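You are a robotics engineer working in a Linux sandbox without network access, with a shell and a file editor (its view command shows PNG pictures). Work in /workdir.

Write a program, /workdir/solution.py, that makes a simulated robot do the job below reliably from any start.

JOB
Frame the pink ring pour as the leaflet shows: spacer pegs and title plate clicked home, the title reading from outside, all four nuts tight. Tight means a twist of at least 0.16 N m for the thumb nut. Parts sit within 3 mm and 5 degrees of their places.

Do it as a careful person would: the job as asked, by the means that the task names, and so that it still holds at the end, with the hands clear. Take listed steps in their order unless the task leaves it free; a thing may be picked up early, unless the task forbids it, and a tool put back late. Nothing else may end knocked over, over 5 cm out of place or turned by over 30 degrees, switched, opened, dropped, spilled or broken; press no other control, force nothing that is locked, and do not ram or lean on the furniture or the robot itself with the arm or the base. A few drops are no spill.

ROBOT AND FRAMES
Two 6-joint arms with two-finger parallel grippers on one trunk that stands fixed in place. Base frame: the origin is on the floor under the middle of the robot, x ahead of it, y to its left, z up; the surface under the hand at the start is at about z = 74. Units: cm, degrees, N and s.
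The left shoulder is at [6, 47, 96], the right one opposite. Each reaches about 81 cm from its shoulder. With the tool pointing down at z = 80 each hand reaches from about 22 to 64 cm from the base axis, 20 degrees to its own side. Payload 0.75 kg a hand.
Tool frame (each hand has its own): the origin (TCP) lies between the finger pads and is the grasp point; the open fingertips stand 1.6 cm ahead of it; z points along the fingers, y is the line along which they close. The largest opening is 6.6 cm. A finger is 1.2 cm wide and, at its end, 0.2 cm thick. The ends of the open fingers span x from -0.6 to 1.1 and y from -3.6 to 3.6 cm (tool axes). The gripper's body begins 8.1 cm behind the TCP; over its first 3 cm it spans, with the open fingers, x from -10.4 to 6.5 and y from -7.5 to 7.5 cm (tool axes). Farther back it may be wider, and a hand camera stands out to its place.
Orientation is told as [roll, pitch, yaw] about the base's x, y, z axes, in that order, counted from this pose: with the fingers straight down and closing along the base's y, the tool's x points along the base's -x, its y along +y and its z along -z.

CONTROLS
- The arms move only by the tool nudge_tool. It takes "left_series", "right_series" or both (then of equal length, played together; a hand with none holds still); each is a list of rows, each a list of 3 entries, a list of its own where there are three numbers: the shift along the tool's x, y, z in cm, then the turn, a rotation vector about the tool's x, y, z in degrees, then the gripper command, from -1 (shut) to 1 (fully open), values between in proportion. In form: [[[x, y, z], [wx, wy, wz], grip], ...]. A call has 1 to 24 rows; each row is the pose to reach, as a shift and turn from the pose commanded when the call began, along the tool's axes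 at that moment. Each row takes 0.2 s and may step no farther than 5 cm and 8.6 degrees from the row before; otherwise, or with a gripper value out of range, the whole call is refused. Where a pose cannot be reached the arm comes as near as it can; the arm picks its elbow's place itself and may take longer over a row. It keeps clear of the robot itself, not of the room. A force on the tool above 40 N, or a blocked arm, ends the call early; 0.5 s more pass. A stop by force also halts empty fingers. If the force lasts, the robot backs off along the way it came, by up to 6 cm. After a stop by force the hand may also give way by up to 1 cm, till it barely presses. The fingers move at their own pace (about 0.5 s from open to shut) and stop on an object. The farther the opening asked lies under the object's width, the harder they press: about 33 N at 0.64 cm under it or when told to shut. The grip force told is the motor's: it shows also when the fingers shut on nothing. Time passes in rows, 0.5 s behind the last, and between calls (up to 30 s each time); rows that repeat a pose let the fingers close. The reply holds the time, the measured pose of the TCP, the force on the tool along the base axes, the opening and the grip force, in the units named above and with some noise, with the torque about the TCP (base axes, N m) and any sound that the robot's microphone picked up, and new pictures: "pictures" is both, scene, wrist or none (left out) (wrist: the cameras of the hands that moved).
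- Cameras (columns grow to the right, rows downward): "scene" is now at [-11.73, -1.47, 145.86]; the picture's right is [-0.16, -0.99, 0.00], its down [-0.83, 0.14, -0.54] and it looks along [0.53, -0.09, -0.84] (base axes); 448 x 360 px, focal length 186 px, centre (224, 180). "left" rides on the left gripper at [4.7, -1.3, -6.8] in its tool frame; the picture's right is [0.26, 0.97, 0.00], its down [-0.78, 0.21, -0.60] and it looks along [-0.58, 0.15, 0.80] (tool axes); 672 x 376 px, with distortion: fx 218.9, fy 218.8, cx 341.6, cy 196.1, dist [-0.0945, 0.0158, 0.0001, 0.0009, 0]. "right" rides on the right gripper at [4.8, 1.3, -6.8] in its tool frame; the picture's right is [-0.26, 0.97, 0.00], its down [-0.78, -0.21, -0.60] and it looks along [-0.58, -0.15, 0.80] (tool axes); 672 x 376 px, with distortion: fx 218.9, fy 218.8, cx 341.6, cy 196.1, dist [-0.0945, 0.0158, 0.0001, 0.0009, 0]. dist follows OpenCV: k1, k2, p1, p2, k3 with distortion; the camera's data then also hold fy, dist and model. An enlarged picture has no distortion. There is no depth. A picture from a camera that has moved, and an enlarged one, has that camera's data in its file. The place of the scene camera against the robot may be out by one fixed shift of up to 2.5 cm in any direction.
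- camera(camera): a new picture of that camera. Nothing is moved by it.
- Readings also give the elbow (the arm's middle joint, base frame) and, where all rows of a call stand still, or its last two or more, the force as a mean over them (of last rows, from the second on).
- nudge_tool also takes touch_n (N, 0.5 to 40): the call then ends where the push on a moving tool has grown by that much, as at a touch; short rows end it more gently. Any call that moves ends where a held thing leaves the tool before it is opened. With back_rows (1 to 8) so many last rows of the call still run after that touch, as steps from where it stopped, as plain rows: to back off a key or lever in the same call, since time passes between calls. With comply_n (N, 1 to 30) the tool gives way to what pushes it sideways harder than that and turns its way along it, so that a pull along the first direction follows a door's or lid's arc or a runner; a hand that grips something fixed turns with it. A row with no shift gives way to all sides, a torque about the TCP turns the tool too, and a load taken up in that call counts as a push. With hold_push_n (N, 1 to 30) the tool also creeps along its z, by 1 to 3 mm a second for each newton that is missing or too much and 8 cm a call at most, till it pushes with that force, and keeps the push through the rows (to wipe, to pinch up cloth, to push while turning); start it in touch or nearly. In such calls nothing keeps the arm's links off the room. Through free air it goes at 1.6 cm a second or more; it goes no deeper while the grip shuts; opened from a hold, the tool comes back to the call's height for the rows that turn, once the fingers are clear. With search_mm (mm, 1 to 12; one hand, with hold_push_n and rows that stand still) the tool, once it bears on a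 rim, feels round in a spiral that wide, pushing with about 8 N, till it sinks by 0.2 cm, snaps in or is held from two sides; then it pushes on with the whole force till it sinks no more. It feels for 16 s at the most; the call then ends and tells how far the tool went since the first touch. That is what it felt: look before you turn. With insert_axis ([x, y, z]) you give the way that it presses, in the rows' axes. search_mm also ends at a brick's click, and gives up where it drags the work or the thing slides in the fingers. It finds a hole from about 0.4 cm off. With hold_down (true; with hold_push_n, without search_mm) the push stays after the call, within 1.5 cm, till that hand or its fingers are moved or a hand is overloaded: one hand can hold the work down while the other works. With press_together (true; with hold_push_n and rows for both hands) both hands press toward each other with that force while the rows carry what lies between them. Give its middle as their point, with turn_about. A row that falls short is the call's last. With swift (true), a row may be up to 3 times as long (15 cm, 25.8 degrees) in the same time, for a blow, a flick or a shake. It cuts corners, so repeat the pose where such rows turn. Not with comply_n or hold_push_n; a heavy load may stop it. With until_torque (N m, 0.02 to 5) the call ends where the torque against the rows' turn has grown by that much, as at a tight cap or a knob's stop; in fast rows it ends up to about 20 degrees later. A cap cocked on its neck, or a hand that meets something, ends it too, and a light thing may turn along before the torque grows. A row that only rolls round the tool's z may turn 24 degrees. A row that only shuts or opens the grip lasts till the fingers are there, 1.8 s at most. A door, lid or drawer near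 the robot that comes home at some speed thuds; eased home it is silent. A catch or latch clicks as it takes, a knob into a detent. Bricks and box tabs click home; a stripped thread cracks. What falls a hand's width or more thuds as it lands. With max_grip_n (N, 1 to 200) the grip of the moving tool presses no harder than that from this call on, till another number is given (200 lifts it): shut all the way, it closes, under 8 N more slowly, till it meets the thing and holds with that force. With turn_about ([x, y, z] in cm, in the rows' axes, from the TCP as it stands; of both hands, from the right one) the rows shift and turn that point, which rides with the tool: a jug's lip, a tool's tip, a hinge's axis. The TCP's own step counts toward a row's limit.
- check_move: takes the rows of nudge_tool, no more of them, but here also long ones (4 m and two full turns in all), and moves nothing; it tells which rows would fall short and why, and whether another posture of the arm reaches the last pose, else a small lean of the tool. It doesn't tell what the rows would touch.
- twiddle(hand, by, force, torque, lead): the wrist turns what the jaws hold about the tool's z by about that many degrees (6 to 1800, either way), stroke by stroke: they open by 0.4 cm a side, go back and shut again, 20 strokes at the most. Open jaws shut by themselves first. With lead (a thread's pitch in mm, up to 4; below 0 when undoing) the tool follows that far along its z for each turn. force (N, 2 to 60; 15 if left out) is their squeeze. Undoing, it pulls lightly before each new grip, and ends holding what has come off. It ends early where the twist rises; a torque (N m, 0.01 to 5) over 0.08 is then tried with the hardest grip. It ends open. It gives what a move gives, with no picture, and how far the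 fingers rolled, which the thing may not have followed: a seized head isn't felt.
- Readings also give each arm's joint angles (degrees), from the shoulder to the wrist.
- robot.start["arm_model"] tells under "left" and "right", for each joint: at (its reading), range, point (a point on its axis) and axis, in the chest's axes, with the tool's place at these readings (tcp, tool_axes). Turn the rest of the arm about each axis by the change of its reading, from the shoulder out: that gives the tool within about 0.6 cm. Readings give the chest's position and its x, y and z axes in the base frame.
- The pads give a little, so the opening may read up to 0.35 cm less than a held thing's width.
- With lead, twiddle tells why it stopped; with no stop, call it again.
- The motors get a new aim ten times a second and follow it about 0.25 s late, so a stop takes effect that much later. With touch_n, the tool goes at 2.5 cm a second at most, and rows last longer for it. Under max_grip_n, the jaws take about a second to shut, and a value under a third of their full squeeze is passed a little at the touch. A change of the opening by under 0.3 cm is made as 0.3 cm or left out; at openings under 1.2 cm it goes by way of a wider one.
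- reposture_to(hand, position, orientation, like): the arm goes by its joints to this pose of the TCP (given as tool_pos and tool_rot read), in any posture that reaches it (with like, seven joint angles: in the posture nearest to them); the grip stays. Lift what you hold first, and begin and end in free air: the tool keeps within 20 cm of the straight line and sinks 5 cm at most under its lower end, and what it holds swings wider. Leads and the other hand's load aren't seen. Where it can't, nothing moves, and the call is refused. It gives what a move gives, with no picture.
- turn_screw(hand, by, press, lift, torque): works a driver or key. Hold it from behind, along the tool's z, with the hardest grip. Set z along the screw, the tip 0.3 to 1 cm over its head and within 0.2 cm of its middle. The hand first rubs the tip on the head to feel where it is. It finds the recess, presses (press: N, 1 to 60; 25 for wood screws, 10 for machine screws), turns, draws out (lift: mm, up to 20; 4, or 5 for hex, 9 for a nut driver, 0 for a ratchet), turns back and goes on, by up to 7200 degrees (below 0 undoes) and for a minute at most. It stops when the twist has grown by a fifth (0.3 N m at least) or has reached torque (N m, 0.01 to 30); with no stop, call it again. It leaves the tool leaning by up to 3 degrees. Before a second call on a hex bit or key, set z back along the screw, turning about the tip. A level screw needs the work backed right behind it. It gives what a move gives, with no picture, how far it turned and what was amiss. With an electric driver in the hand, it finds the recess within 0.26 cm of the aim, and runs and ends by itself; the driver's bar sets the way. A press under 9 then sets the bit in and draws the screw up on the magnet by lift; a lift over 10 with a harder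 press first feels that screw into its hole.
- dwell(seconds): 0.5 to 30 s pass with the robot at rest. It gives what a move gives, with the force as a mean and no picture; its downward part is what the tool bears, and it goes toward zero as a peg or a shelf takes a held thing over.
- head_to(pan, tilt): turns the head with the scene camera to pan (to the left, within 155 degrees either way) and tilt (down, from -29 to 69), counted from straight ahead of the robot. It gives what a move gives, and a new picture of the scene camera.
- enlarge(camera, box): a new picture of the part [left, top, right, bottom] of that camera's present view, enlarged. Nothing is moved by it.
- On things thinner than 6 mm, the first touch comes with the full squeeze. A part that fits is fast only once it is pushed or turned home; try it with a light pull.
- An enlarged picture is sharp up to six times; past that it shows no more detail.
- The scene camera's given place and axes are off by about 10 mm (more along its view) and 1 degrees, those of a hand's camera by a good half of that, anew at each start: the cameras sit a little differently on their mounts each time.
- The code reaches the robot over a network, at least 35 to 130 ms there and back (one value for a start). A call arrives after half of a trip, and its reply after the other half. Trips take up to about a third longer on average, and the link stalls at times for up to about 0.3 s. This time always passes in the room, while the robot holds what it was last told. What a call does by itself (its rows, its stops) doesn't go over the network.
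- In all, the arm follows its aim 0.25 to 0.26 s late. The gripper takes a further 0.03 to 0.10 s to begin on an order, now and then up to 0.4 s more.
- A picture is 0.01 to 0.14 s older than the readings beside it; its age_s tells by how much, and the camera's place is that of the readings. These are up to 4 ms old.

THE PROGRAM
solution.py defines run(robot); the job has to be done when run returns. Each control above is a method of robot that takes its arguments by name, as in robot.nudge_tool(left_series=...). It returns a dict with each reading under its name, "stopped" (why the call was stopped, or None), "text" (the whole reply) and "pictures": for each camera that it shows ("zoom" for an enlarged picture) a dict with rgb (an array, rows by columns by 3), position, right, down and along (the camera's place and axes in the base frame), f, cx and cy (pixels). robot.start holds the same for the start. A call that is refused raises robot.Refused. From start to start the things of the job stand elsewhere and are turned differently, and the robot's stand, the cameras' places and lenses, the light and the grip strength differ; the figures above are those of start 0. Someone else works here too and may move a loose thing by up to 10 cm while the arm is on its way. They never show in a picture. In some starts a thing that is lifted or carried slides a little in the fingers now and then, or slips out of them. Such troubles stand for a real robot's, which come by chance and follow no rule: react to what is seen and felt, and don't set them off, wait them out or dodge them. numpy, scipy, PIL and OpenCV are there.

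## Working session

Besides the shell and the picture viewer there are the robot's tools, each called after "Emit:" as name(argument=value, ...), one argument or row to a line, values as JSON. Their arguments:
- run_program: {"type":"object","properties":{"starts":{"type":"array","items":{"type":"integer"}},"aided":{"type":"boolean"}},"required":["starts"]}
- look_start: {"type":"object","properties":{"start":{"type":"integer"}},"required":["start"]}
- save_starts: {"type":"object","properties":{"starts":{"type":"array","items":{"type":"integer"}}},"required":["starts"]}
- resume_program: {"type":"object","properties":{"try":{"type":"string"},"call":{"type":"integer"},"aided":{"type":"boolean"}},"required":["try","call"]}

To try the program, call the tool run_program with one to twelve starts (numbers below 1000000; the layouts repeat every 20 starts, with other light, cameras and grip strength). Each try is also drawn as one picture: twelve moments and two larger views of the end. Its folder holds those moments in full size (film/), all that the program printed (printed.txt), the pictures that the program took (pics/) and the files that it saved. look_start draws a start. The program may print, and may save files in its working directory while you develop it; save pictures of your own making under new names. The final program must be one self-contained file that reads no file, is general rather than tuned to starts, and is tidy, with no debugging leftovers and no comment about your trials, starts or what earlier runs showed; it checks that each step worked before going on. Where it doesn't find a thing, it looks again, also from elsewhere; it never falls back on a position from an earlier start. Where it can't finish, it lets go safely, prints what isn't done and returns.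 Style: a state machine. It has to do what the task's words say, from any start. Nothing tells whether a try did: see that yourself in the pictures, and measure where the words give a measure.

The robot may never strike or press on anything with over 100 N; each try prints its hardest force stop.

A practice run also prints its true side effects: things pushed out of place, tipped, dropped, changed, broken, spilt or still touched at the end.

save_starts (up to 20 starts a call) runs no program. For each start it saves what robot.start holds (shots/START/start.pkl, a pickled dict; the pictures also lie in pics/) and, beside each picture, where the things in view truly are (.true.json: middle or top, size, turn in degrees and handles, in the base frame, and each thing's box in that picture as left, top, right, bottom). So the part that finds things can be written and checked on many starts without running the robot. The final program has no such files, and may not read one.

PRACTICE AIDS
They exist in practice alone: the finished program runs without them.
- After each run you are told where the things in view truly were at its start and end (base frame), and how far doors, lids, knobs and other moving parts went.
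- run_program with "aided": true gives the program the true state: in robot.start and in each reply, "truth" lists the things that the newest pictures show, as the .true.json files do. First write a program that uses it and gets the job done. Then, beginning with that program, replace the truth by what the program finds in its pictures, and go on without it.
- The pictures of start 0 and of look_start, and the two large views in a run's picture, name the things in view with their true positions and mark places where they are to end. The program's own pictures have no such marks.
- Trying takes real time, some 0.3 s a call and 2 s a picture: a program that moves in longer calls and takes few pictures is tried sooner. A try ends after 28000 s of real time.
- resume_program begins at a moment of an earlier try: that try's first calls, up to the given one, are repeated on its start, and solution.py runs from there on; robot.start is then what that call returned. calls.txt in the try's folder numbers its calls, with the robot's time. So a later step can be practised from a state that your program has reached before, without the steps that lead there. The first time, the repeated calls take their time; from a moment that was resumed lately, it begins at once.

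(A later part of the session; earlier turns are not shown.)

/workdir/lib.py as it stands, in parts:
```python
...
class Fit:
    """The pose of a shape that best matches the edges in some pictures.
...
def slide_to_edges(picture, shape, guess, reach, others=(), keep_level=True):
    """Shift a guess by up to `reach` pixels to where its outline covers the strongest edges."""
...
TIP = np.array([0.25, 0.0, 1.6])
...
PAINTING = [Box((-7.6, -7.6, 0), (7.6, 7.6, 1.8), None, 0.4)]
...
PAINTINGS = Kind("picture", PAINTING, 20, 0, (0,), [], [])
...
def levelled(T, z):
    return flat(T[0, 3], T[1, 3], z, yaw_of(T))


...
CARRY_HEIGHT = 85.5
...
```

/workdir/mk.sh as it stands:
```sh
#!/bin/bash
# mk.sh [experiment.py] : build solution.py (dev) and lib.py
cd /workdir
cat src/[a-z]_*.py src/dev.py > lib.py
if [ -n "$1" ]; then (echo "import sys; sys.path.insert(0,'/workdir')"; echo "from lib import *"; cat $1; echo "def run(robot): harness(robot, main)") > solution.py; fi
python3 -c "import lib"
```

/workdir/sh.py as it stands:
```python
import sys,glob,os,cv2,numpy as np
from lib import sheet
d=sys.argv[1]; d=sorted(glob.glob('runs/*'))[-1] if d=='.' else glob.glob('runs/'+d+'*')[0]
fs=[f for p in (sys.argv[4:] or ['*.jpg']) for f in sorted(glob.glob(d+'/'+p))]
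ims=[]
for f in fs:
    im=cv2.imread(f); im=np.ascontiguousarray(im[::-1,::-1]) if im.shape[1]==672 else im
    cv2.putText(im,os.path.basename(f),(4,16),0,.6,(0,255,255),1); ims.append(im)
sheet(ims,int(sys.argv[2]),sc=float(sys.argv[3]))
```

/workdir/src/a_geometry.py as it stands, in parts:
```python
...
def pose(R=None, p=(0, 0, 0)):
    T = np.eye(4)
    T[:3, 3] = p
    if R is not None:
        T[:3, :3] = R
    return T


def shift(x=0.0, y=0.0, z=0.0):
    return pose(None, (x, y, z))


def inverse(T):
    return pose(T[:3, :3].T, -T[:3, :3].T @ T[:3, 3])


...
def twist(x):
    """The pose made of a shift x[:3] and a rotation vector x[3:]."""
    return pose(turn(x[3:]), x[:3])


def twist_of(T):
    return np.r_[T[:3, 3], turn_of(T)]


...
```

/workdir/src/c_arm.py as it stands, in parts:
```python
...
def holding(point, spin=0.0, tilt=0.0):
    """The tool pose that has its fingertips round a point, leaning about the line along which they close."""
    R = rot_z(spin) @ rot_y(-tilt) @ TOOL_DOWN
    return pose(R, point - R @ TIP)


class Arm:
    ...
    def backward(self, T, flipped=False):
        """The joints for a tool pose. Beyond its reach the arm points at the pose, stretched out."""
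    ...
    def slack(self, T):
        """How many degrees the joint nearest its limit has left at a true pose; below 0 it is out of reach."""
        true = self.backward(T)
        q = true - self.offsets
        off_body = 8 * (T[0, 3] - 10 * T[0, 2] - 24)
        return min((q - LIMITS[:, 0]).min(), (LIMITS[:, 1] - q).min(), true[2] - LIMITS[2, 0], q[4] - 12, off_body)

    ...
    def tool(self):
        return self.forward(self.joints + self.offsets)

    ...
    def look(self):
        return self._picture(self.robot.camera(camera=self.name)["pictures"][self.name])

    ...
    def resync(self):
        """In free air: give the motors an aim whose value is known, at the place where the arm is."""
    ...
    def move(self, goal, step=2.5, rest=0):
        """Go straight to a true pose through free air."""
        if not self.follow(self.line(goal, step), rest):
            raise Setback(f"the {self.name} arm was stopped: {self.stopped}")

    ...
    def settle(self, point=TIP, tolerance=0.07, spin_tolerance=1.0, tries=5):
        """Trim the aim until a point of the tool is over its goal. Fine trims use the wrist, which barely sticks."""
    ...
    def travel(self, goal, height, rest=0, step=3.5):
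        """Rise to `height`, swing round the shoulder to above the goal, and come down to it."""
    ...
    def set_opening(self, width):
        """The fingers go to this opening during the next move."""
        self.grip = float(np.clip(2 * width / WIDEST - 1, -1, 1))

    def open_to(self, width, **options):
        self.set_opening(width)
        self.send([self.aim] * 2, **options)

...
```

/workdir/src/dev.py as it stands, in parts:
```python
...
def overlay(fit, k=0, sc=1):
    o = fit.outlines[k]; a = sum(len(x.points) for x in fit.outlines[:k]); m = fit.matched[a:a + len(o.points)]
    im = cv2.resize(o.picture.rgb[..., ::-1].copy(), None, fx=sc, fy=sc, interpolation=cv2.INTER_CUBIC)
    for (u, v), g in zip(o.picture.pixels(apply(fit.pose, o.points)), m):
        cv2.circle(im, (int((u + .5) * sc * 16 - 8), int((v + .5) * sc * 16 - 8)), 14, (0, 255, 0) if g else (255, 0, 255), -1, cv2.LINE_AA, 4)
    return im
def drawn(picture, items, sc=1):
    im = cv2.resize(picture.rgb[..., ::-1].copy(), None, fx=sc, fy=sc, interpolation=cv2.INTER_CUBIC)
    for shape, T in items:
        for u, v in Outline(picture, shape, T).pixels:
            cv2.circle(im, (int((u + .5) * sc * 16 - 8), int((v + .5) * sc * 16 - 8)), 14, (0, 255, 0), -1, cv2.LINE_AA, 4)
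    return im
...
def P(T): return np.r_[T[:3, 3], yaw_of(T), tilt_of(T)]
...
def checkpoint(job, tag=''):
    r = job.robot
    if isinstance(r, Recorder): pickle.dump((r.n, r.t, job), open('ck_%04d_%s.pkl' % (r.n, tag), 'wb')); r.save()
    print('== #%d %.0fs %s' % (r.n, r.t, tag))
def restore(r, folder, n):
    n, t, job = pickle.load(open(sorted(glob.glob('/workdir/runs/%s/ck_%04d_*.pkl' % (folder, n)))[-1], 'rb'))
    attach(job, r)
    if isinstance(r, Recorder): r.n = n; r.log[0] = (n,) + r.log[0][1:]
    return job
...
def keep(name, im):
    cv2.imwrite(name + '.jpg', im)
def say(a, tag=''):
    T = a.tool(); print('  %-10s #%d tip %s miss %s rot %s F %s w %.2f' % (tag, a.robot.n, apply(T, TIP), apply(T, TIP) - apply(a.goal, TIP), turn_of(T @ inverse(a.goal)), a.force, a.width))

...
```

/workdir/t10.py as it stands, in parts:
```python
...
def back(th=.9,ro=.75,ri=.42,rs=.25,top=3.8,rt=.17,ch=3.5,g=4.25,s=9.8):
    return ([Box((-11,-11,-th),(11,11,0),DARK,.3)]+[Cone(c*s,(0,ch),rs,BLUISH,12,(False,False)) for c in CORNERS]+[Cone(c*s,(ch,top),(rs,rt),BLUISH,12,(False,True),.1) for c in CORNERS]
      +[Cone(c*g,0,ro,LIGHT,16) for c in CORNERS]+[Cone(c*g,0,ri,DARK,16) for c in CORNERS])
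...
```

```bash
cd /workdir; for d in $(ls -d runs/023*); do echo $d; cat $d/out.txt; done
```

```text
runs/023_start1
== #50 100s cal
[ 0.2   0.06 -1.1  -0.08  0.  ]
[('picture', array([47.59, 34.37])), ('upper rail', array([ 47.5 , -21.97])), ('drilled rail', array([ 47.41, -16.34])), ('lower rail', array([47.22, -5.26])), ('upper rail', array([ 47.31, -10.74])), ('spacer peg', array([32.52, 27.7 ])), ('spacer peg', array([28.25, 19.04])), ('spacer peg', array([27.63, 48.23])), ('spacer peg', array([34.63, 48.33])), ('spacer peg', array([22.64, 47.56])), ('spacer peg', array([22.72, 42.16])), ('spacer peg', array([22.3 , 57.36])), ('spacer peg', array([22.79, 37.36])), ('thumb nut', array([ 31.5 , -13.12])), ('thumb nut', array([27.16, -2.98])), ('thumb nut', array([ 30.01, -20.74])), ('thumb nut', array([ 34.93, -29.07])), ('title plate', array([29.87,  3.46]))]
[('left', np.float64(7.4)), ('left', np.float64(4.8)), ('left', np.float64(5.3)), ('left', np.float64(4.8)), ('left', np.float64(6.1)), ('left', np.float64(6.1)), ('left', np.float64(6.3)), ('left', np.float64(6.0))] 1.1711621284484863
Traceback (most recent call last):
  File "/workdir/lib.py", line 1329, in harness
    try: main(r)
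         ~~~~^^^
  File "solution.py", line 32, in main
    try: fit_peg(job,seat,str(i))
         ~~~~~~~^^^^^^^^^^^^^^^^^
  File "solution.py", line 11, in fit_peg
    h.inspect(way.arm,thing,way.pick@shift(z=-6),views); print(' seen',P(thing.pose),h.fit.quality); keep(tag+'a%d'%k,overlay(h.fit,len(views)-1))
    ~~~~~~~~~^^^^^^^^^^^^^^^^^^^^^^^^^^^^^^^^^^^^^^^^^^
  File "/workdir/lib.py", line 1174, in inspect
    raise Setback(f"the {thing.kind.name} is not where it was seen")
lib.Setback: the spacer peg is not where it was seen
runs/023_start2
== #49 95s cal
[ 0.1   0.06 -1.1  -0.28  0.  ]
[('picture', array([49.97, 17.04])), ('drilled rail', array([ 48.4 , -33.69])), ('lower rail', array([ 48.54, -22.48])), ('upper rail', array([ 48.34, -39.31])), ('upper rail', array([ 48.5 , -28.11])), ('spacer peg', array([35.09, 21.81])), ('spacer peg', array([42.26, 31.9 ])), ('spacer peg', array([31.24,  6.67])), ('spacer peg', array([31.41, 16.67])), ('spacer peg', array([ 50.96, -10.85])), ('thumb nut', array([ 31.32, -13.33])), ('thumb nut', array([ 44.61, -44.75])), ('thumb nut', array([ 29.81, -44.71])), ('thumb nut', array([ 29.61, -20.11])), ('title plate', array([30.11, -1.91]))]
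[None, None, ('right', np.float64(12.7)), ('right', np.float64(17.6)), None] 0.8165457248687744
 seen [30.75  6.41 76.17 -0.59  0.18] 0.9518072289156626
 way 12.301580610959556 lean 8.000000000000027
 held [-0.07  0.02  0.02  0.41  0.95 -0.  ] 0.9041095890410958 0.7961165048543689
 hover [ 0.2  -0.03  1.52 -0.09 -0.21  0.13]
 in [ 0.18 -0.06  0.74 -0.03 -0.13  0.06] [-1.4  0.3  1.6]
 push 5 [ 0.21 -0.05  0.68  0.06 -0.18  0.06] [-1.   1.1  7.5] []
 push 10 [ 0.07 -0.01  0.42  0.18  0.2   0.02] [-2.9 -0.2 10.6] []
 push 14 [0.08 0.   0.31 0.13 0.12 0.11] [ 3.5  3.5 14.3] []
    #80 140s nudge_tool: heard: snap
 push 18 [ 0.04  0.   -0.02  0.02  0.31  0.13] [-0.5 -0.3 15.6] ['snap']
 seated [ 0.01 -0.05  0.09  0.27 -0.22 -0.  ] 0.9879518072289156
== #85 146s peg0
[('left', np.float64(10.9)), ('left', np.float64(7.9)), ('left', np.float64(7.8)), None] 0.5100362300872803
 seen [30.98 16.44 76.13 -1.12  0.17] 0.9
 way 7.860356706939183 lean 24.00000000000002
 held [-0.06 -0.06 -0.06 -0.27 -0.19  0.06] 0.8923076923076924 0.9065934065934066
 hover [-0.03 -0.02  1.2  -0.59 -0.02  0.6 ]
 in [ 0.01 -0.01  0.8  -0.55 -0.11  0.58] [-7.9  8.   5.4]
 push 5 [-0.01 -0.02  0.55 -0.6  -0.02  0.58] [-1.6  2.   9.4] []
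 push 10 [-0.01  0.01  0.34 -0.73  0.25  0.6 ] [-5.6  5.2 13.6] []
    #109 185s nudge_tool: heard: snap
 push 14 [-0.06  0.01  0.01 -0.6  -0.01  0.47] [ 0.1 -0.3 13.8] ['snap']
 seated [-0.11 -0.1   0.04  0.03 -0.42 -0.  ] 0.9555555555555556
== #114 190s peg1
[('left', np.float64(9.4)), ('left', np.float64(4.7)), None] 0.41610240936279297
 seen [42.45 31.94 75.5  -0.71  0.23] 0.9880952380952381
 way 4.5901707578803 lean 8.000000000000027
 held [-0.03  0.02  0.03  0.31  1.6   0.01] 0.8840579710144928 0.8654545454545455
 hover [ 0.03 -0.08  1.38 -0.13  0.02  0.19]
 in [ 0.02 -0.13  0.69 -0.62 -0.08  0.15] [-0.6  1.6  1.4]
 push 5 [-0.01 -0.03  0.55 -0.45  0.06  0.24] [-4.   6.4  8.2] []
 push 10 [ 0.01 -0.04  0.35 -0.14  0.03  0.26] [-2.8  4.2 12.1] []
    #141 229s nudge_tool: heard: snap
 push 14 [ 0.    0.03 -0.02 -0.14  0.03  0.25] [ 5.  -7.1 14.3] ['snap']
 seated [-0.1   0.11  0.04  0.54 -0.06 -0.14] 0.9239130434782609
== #146 234s peg2
[('left', np.float64(11.9)), None] 0.23798537254333496
 seen [34.5  21.37 76.02 -8.11 35.3 ] 0.9753086419753086
 seen [34.48 21.37 76.03 -2.47 35.25] 0.9627329192546584
 way 10.916577988179913 lean 32.000000000000014
 held [-0.03  0.08  0.08 -1.64  0.15  0.04] 0.9591836734693877 0.9176954732510288
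 hover [ 0.02  0.02  1.11 -0.17  0.17 -0.2 ]
 in [-0.02  0.    0.7  -0.03  0.08 -0.11] [-5.1  7.8  4.6]
 push 5 [-0.02  0.01  0.56 -0.06  0.2  -0.35] [-3.1  3.6  8.7] []
 push 10 [-0.01 -0.02  0.36 -0.14 -0.09 -0.2 ] [-4.4  4.5 14.5] []
    #173 276s nudge_tool: heard: snap
 push 14 [-0.   -0.03  0.14 -0.13 -0.08 -0.01] [-0.8 -0.8 17.1] ['snap']
 seated [-0.05 -0.    0.18  0.26  0.16  0.07] 0.9620253164556962
== #178 281s peg3
runs/023_start8
== #48 88s cal
[-0.03  0.03 -1.1  -0.07  0.  ]
[('picture', array([49.84, 27.23])), ('upper rail', array([ 48.78, -29.12])), ('upper rail', array([ 48.78, -17.89])), ('drilled rail', array([ 48.79, -23.49])), ('lower rail', array([ 48.83, -12.28])), ('spacer peg', array([33.35, 42.61])), ('spacer peg', array([32.7 , 28.61])), ('spacer peg', array([29.73, 35.22])), ('spacer peg', array([39.34, 40.39])), ('thumb nut', array([ 30.09, -34.58])), ('thumb nut', array([ 39.29, -34.61])), ('thumb nut', array([31.38, -6.78])), ('thumb nut', array([ 29.31, -26.78])), ('title plate', array([31.04, 11.02]))]
[('left', np.float64(7.9)), ('left', np.float64(7.8)), ('left', np.float64(7.9)), ('left', np.float64(7.8))] 0.6200261116027832
 seen [32.21 28.21 76.1   0.19  0.18] 0.9130434782608695
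 way 7.538946329092948 lean 24.000000000000036
 held [-0.1   0.1  -0.02  0.98  0.71  0.02] 0.8923076923076924 0.8431372549019608
 hover [ 0.04  0.01  0.85 -0.1  -0.49  0.19]
 in [ 0.1   0.13  0.66  0.18 -0.78  0.21] [-3.5  2.8  5.1]
 push 5 [ 0.1   0.15  0.65  0.05 -0.91  0.13] [-0.6 -0.3 10.7] []
 push 10 [ 0.1   0.15  0.65 -0.16 -0.69  0.31] [-3.7  4.7 16.3] []
 push 14 [ 0.08  0.14  0.63 -0.09 -0.77  0.22] [-0.8  0.6 19.9] []
    #75 125s nudge_tool: heard: snap
 push 18 [ 0.01  0.04  0.04 -0.29 -0.41  0.07] [ 5.2 -6.1 19.8] ['snap']
 seated [-0.01  0.03  0.17 -4.22  1.46  0.25] 0.8888888888888888
== #80 130s peg0
[('left', np.float64(5.1)), ('left', np.float64(5.1)), ('left', np.float64(4.8))] 0.5167570114135742
 seen [38.91 40.16 76.1  -0.99  0.03] 0.9761904761904762
 way 4.602301160798577 lean 8.000000000000027
 held [0.13 0.07 0.02 0.19 0.25 0.05] 0.8985507246376812 0.9212598425196851
 hover [-0.02  0.02  0.83 -0.13 -0.05  0.25]
 in [-0.05  0.01  0.64 -0.23 -0.02  0.26] [-4.2  3.   4.8]
 push 5 [-0.03 -0.01  0.46 -0.23 -0.02  0.17] [-3.6  3.1 11.1] []
 push 10 [-0.02 -0.    0.35 -0.26 -0.12  0.19] [-0.1  0.6 11.9] []
    #109 170s nudge_tool: heard: snap
 push 14 [-0.04  0.02  0.08 -0.36 -0.1   0.11] [ 7.5 -5.8 17.6] ['snap']
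 seated [-0.04  0.02  0.09 -0.37 -0.11  0.  ] 1.0
== #114 175s peg1
[('left', np.float64(3.3)), ('left', np.float64(3.4))] 0.338458776473999
 seen [33.08 42.65 75.51 -0.26  0.27] 0.9634146341463414
 way 3.4088704929488522 lean 0.0
 held [-0.1   0.05 -0.    1.2  -0.29  0.02] 0.8493150684931506 0.7698744769874477
 hover [ 0.    0.    1.21  0.16  0.04 -0.15]
 in [-0.04  0.05  0.64  0.07 -0.14 -0.11] [-1.1  0.8  4.2]
 push 5 [-0.05  0.05  0.41  0.2   0.25 -0.12] [-1.4  1.1  7.6] []
 push 10 [-0.03  0.07  0.22  0.1   0.07 -0.1 ] [-1.1  1.5 14.3] []
    #137 207s nudge_tool: heard: snap
 push 14 [-0.06  0.08 -0.09  0.02  0.12 -0.09] [ 4.9 -5.8 14.5] ['snap']
 seated [-0.14  0.11 -0.06  0.29  0.05  0.07] 1.0
== #142 212s peg2
[('left', np.float64(5.1))] 0.14705395698547363
 seen [29.35 35.13 76.1  -0.37  0.19] 0.9620253164556962
 way 5.049042340748191 lean 8.000000000000117
 held [-0.02  0.03 -0.01  0.68 -0.49  0.  ] 0.9393939393939394 0.8019169329073482
 hover [ 0.03  0.01  1.24 -0.16 -0.09 -0.38]
 in [-0.06  0.04  0.81 -0.44  0.34 -0.38] [-1.9  2.9  4.8]
 push 5 [-0.05  0.05  0.57 -0.44  0.34 -0.47] [1.1 0.2 7.7] []
 push 10 [-0.02  0.03  0.41 -0.38  0.27 -0.58] [-0.5  2.7 11.3] []
    #165 243s nudge_tool: heard: snap
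 push 14 [-0.02  0.04  0.06 -0.38  0.27 -0.56] [ 0.8  0.1 15.4] ['snap']
 seated [ 0.19  0.07  0.09 -1.07 -0.77  0.06] 0.9875
== #170 248s peg3
```

```bash
cd /workdir; cat > x1.py <<'E'
def edgewise(y,z,pitch,flip,width=6.6):
    c,s=np.cos(np.radians(pitch)),np.sin(np.radians(pitch))
    Z=np.array([0,-c,-s]); Y=flip*np.array([0,-s,c]); R=np.stack([np.cross(Y,Z),Y,Z],1)
    return pose(R,np.array([0,y,z])-R@(TIP-[0,flip*width/2,0]))
def main(robot):
    job=restore(robot,'023_start8',170); b,h,a=job.bench,job.hands,job.left
    a.resync()
    thing=[t for t in b.loose if t.kind is PAINTINGS][0]
    a.set_opening(6.6)
    a.travel(thing.pose@holding((0,3,12),-20),CARRY_HEIGHT,rest=3)
    w=a.look(); f=Fit([w],PAINTING,slide_to_edges(w,PAINTING,thing.pose,14),(1,1,.3,1,1,3)); print(P(thing.pose),P(f.pose),f.quality); keep('a',overlay(f))
    T=levelled(f.pose,f.pose[2,3]); thing.pose=T
    for flip in(1,-1): print(flip,a.backward(T@edgewise(5.4,-.9,19,flip)),a.backward(b.back@edgewise(6,1,19,flip)))
    flip=max((1,-1),key=lambda s:a.slack(T@edgewise(5.4,-.9,19,s)))
    a.travel(T@edgewise(9.6,2,22,flip),88,rest=1); a.move(T@edgewise(9.2,-.85,20,flip),1,rest=2); a.settle(); say(a,'pre')
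    keep('b',drawn(a.look(),[(PAINTING,T)]))
    a.move(T@edgewise(5.2,-.9,20,flip),0.8,rest=2); say(a,'in')
    keep('c',drawn(a.look(),[(PAINTING,T)]))
    for wd in(5.2,3.8,2.6,0): a.open_to(wd); say(a,'close')
    ov=lambda:job.overview.look(b.board,(-14,-14),(16,40))
    pivot=shift(0,-3.6,0); G=T@pivot@twist([0,0,0,12,0,0])@inverse(pivot)
    w=a.look(); f=Fit([w],PAINTING,G,(1,1,1,5,3,3),(20,12,8,5,3,2)); print('gripped',twist_of(inverse(G)@f.pose),f.quality); keep('d',overlay(f)); keep('d2',drawn(ov(),[(PAINTING,f.pose)]))
    held=inverse(w.tool)@f.pose
    a.move(shift(z=4.8)@a.goal,0.8,rest=3); say(a,'lifted')
    w=a.look(); f=Fit([w],PAINTING,w.tool@held,(1,1,1,5,3,3),(20,12,8,5,3,2)); print('lifted',twist_of(inverse(w.tool@held)@f.pose),f.quality,P(f.pose)); keep('e',overlay(f)); keep('e2',drawn(ov(),[(PAINTING,f.pose)]))
    job.held=inverse(w.tool)@f.pose; job.flip=flip
    checkpoint(job,'lifted')
E
./mk.sh x1.py
```

```text
(no output)
```

Emit:
resume_program(
  try="023_start8",
  call=170,
)

```text
start 8: the program ran to its end; ended at 281 s after 23 calls; force stops 0; side effects: frame art is still touched; picture: runs/024_start8/film.png
truly, at the start (base frame, cm): frame back middle [46.8, 4.0, 77.0], turned -90.0 degrees; pink ring pour middle [49.7, 27.5, 77.9], turned -90.0 degrees; drilled rail middle [48.8, -23.2, 76.0], turned -180.0 degrees; plain rail middle [48.8, -12.0, 76.0], turned -180.0 degrees; plain rail middle [48.8, -17.6, 76.0], turned -180.0 degrees; plain rail middle [48.8, -28.8, 76.0], turned -180.0 degrees; spacer peg middle [38.8, 40.3, 75.9], turned 105.0 degrees; spacer peg middle [29.3, 35.3, 75.9], turned -41.0 degrees; spacer peg middle [33.0, 42.8, 75.3], turned 115.0 degrees; spacer peg middle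 [32.2, 28.5, 75.9], turned -66.0 degrees; thumb nut middle [31.4, -6.6, 75.2], turned -82.0 degrees; thumb nut middle [40.1, -35.0, 74.9], turned 0.0 degrees; thumb nut middle [30.7, -34.9, 74.9], turned 126.0 degrees; thumb nut middle [29.5, -26.8, 75.2], turned 148.0 degrees; title plate middle [31.3, 11.2, 75.1], turned 88.0 degrees; framing work board middle [45.0, 4.0, 75.5], turned -90.0 degrees
truly, at the end (base frame, cm): frame back middle [46.6, 4.2, 77.0], turned -90.0 degrees; pink ring pour middle [49.4, 26.9, 82.4], turned -91.0 degrees; drilled rail middle [48.8, -23.2, 76.0], turned -180.0 degrees; plain rail middle [48.8, -12.0, 76.0], turned -180.0 degrees; plain rail middle [48.8, -17.6, 76.0], turned -180.0 degrees; plain rail middle [48.8, -28.8, 76.0], turned -180.0 degrees; spacer peg middle [50.9, 8.4, 76.3], turned 166.0 degrees; spacer peg middle [42.4, 0.0, 76.3], turned 79.0 degrees; spacer peg middle [42.4, 8.5, 76.3], turned 100.0 degrees; spacer peg middle [50.9, -0.1, 76.4], turned -157.0 degrees; thumb nut middle [31.4, -6.6, 75.2], turned -82.0 degrees; thumb nut middle [30.7, -35.0, 74.9], turned 126.0 degrees; thumb nut middle [29.5, -26.8, 75.2], turned 148.0 degrees; title plate middle [31.3, 11.2, 75.1], turned 88.0 degrees; framing work board middle [45.0, 4.0, 75.5], turned -90.0 degrees; leaflet middle [77.2, 7.5, 87.3], turned -80.0 degrees
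```

```bash
cd /workdir; cat $(ls -d runs/* | tail -1)/out.txt; python3 sh.py . 3 0.7
```

```text
[49.84 27.23 76.93 -0.13  0.13] [49.81 27.33 76.93 -0.11  0.16] 0.9736842105263158
1 [ -6.65  49.74  95.43  73.55  78.25 125.4 ] [ 23.74  49.31  94.49  97.38  60.94 128.28]
-1 [ -6.57  50.28  94.05  73.44  78.44 -53.77] [ 23.49  49.82  93.2   96.74  61.   -50.82]
  pre        #181 tip [49.93 35.42 79.21] miss [0.1  0.02 0.03] rot [ 0.1  -0.9  -0.13] F [-3.4 -2.   1.1] w 6.60
  in         #183 tip [50.04 31.51 79.34] miss [0.22 0.11 0.21] rot [ 0.18 -1.08 -0.3 ] F [ 3.8  1.8 -4.1] w 6.60
  close      #185 tip [50.07 31.49 79.38] miss [0.25 0.08 0.25] rot [ 0.08 -1.37 -0.2 ] F [ 4.1  0.6 -4.2] w 5.22
  close      #186 tip [50.09 31.49 79.36] miss [0.27 0.08 0.23] rot [ 0.08 -1.27 -0.1 ] F [ 4.6  0.6 -5.2] w 3.82
  close      #187 tip [50.1  31.47 79.4 ] miss [0.28 0.06 0.27] rot [ 0.08 -1.27 -0.1 ] F [ 2.5  0.3 -3.3] w 2.62
  close      #188 tip [50.12 31.38 79.62] miss [ 0.3  -0.03  0.49] rot [-0.12 -1.26 -0.11] F [ 3.5 -0.1 -0.6] w 1.82
gripped [ 0.12 -0.46  0.12  0.82  0.19 -2.36] 0.9333333333333333
  lifted     #191 tip [49.76 31.19 83.94] miss [-0.06 -0.22  0.01] rot [ 0.03 -0.69 -0.41] F [ 5.   0.  -5.3] w 1.73
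lifted [ 0.03  0.19 -0.59  6.22 -0.64  0.36] 0.9186991869918699 [49.55 26.91 81.49 -2.52 19.18]
== #193 281s lifted
```

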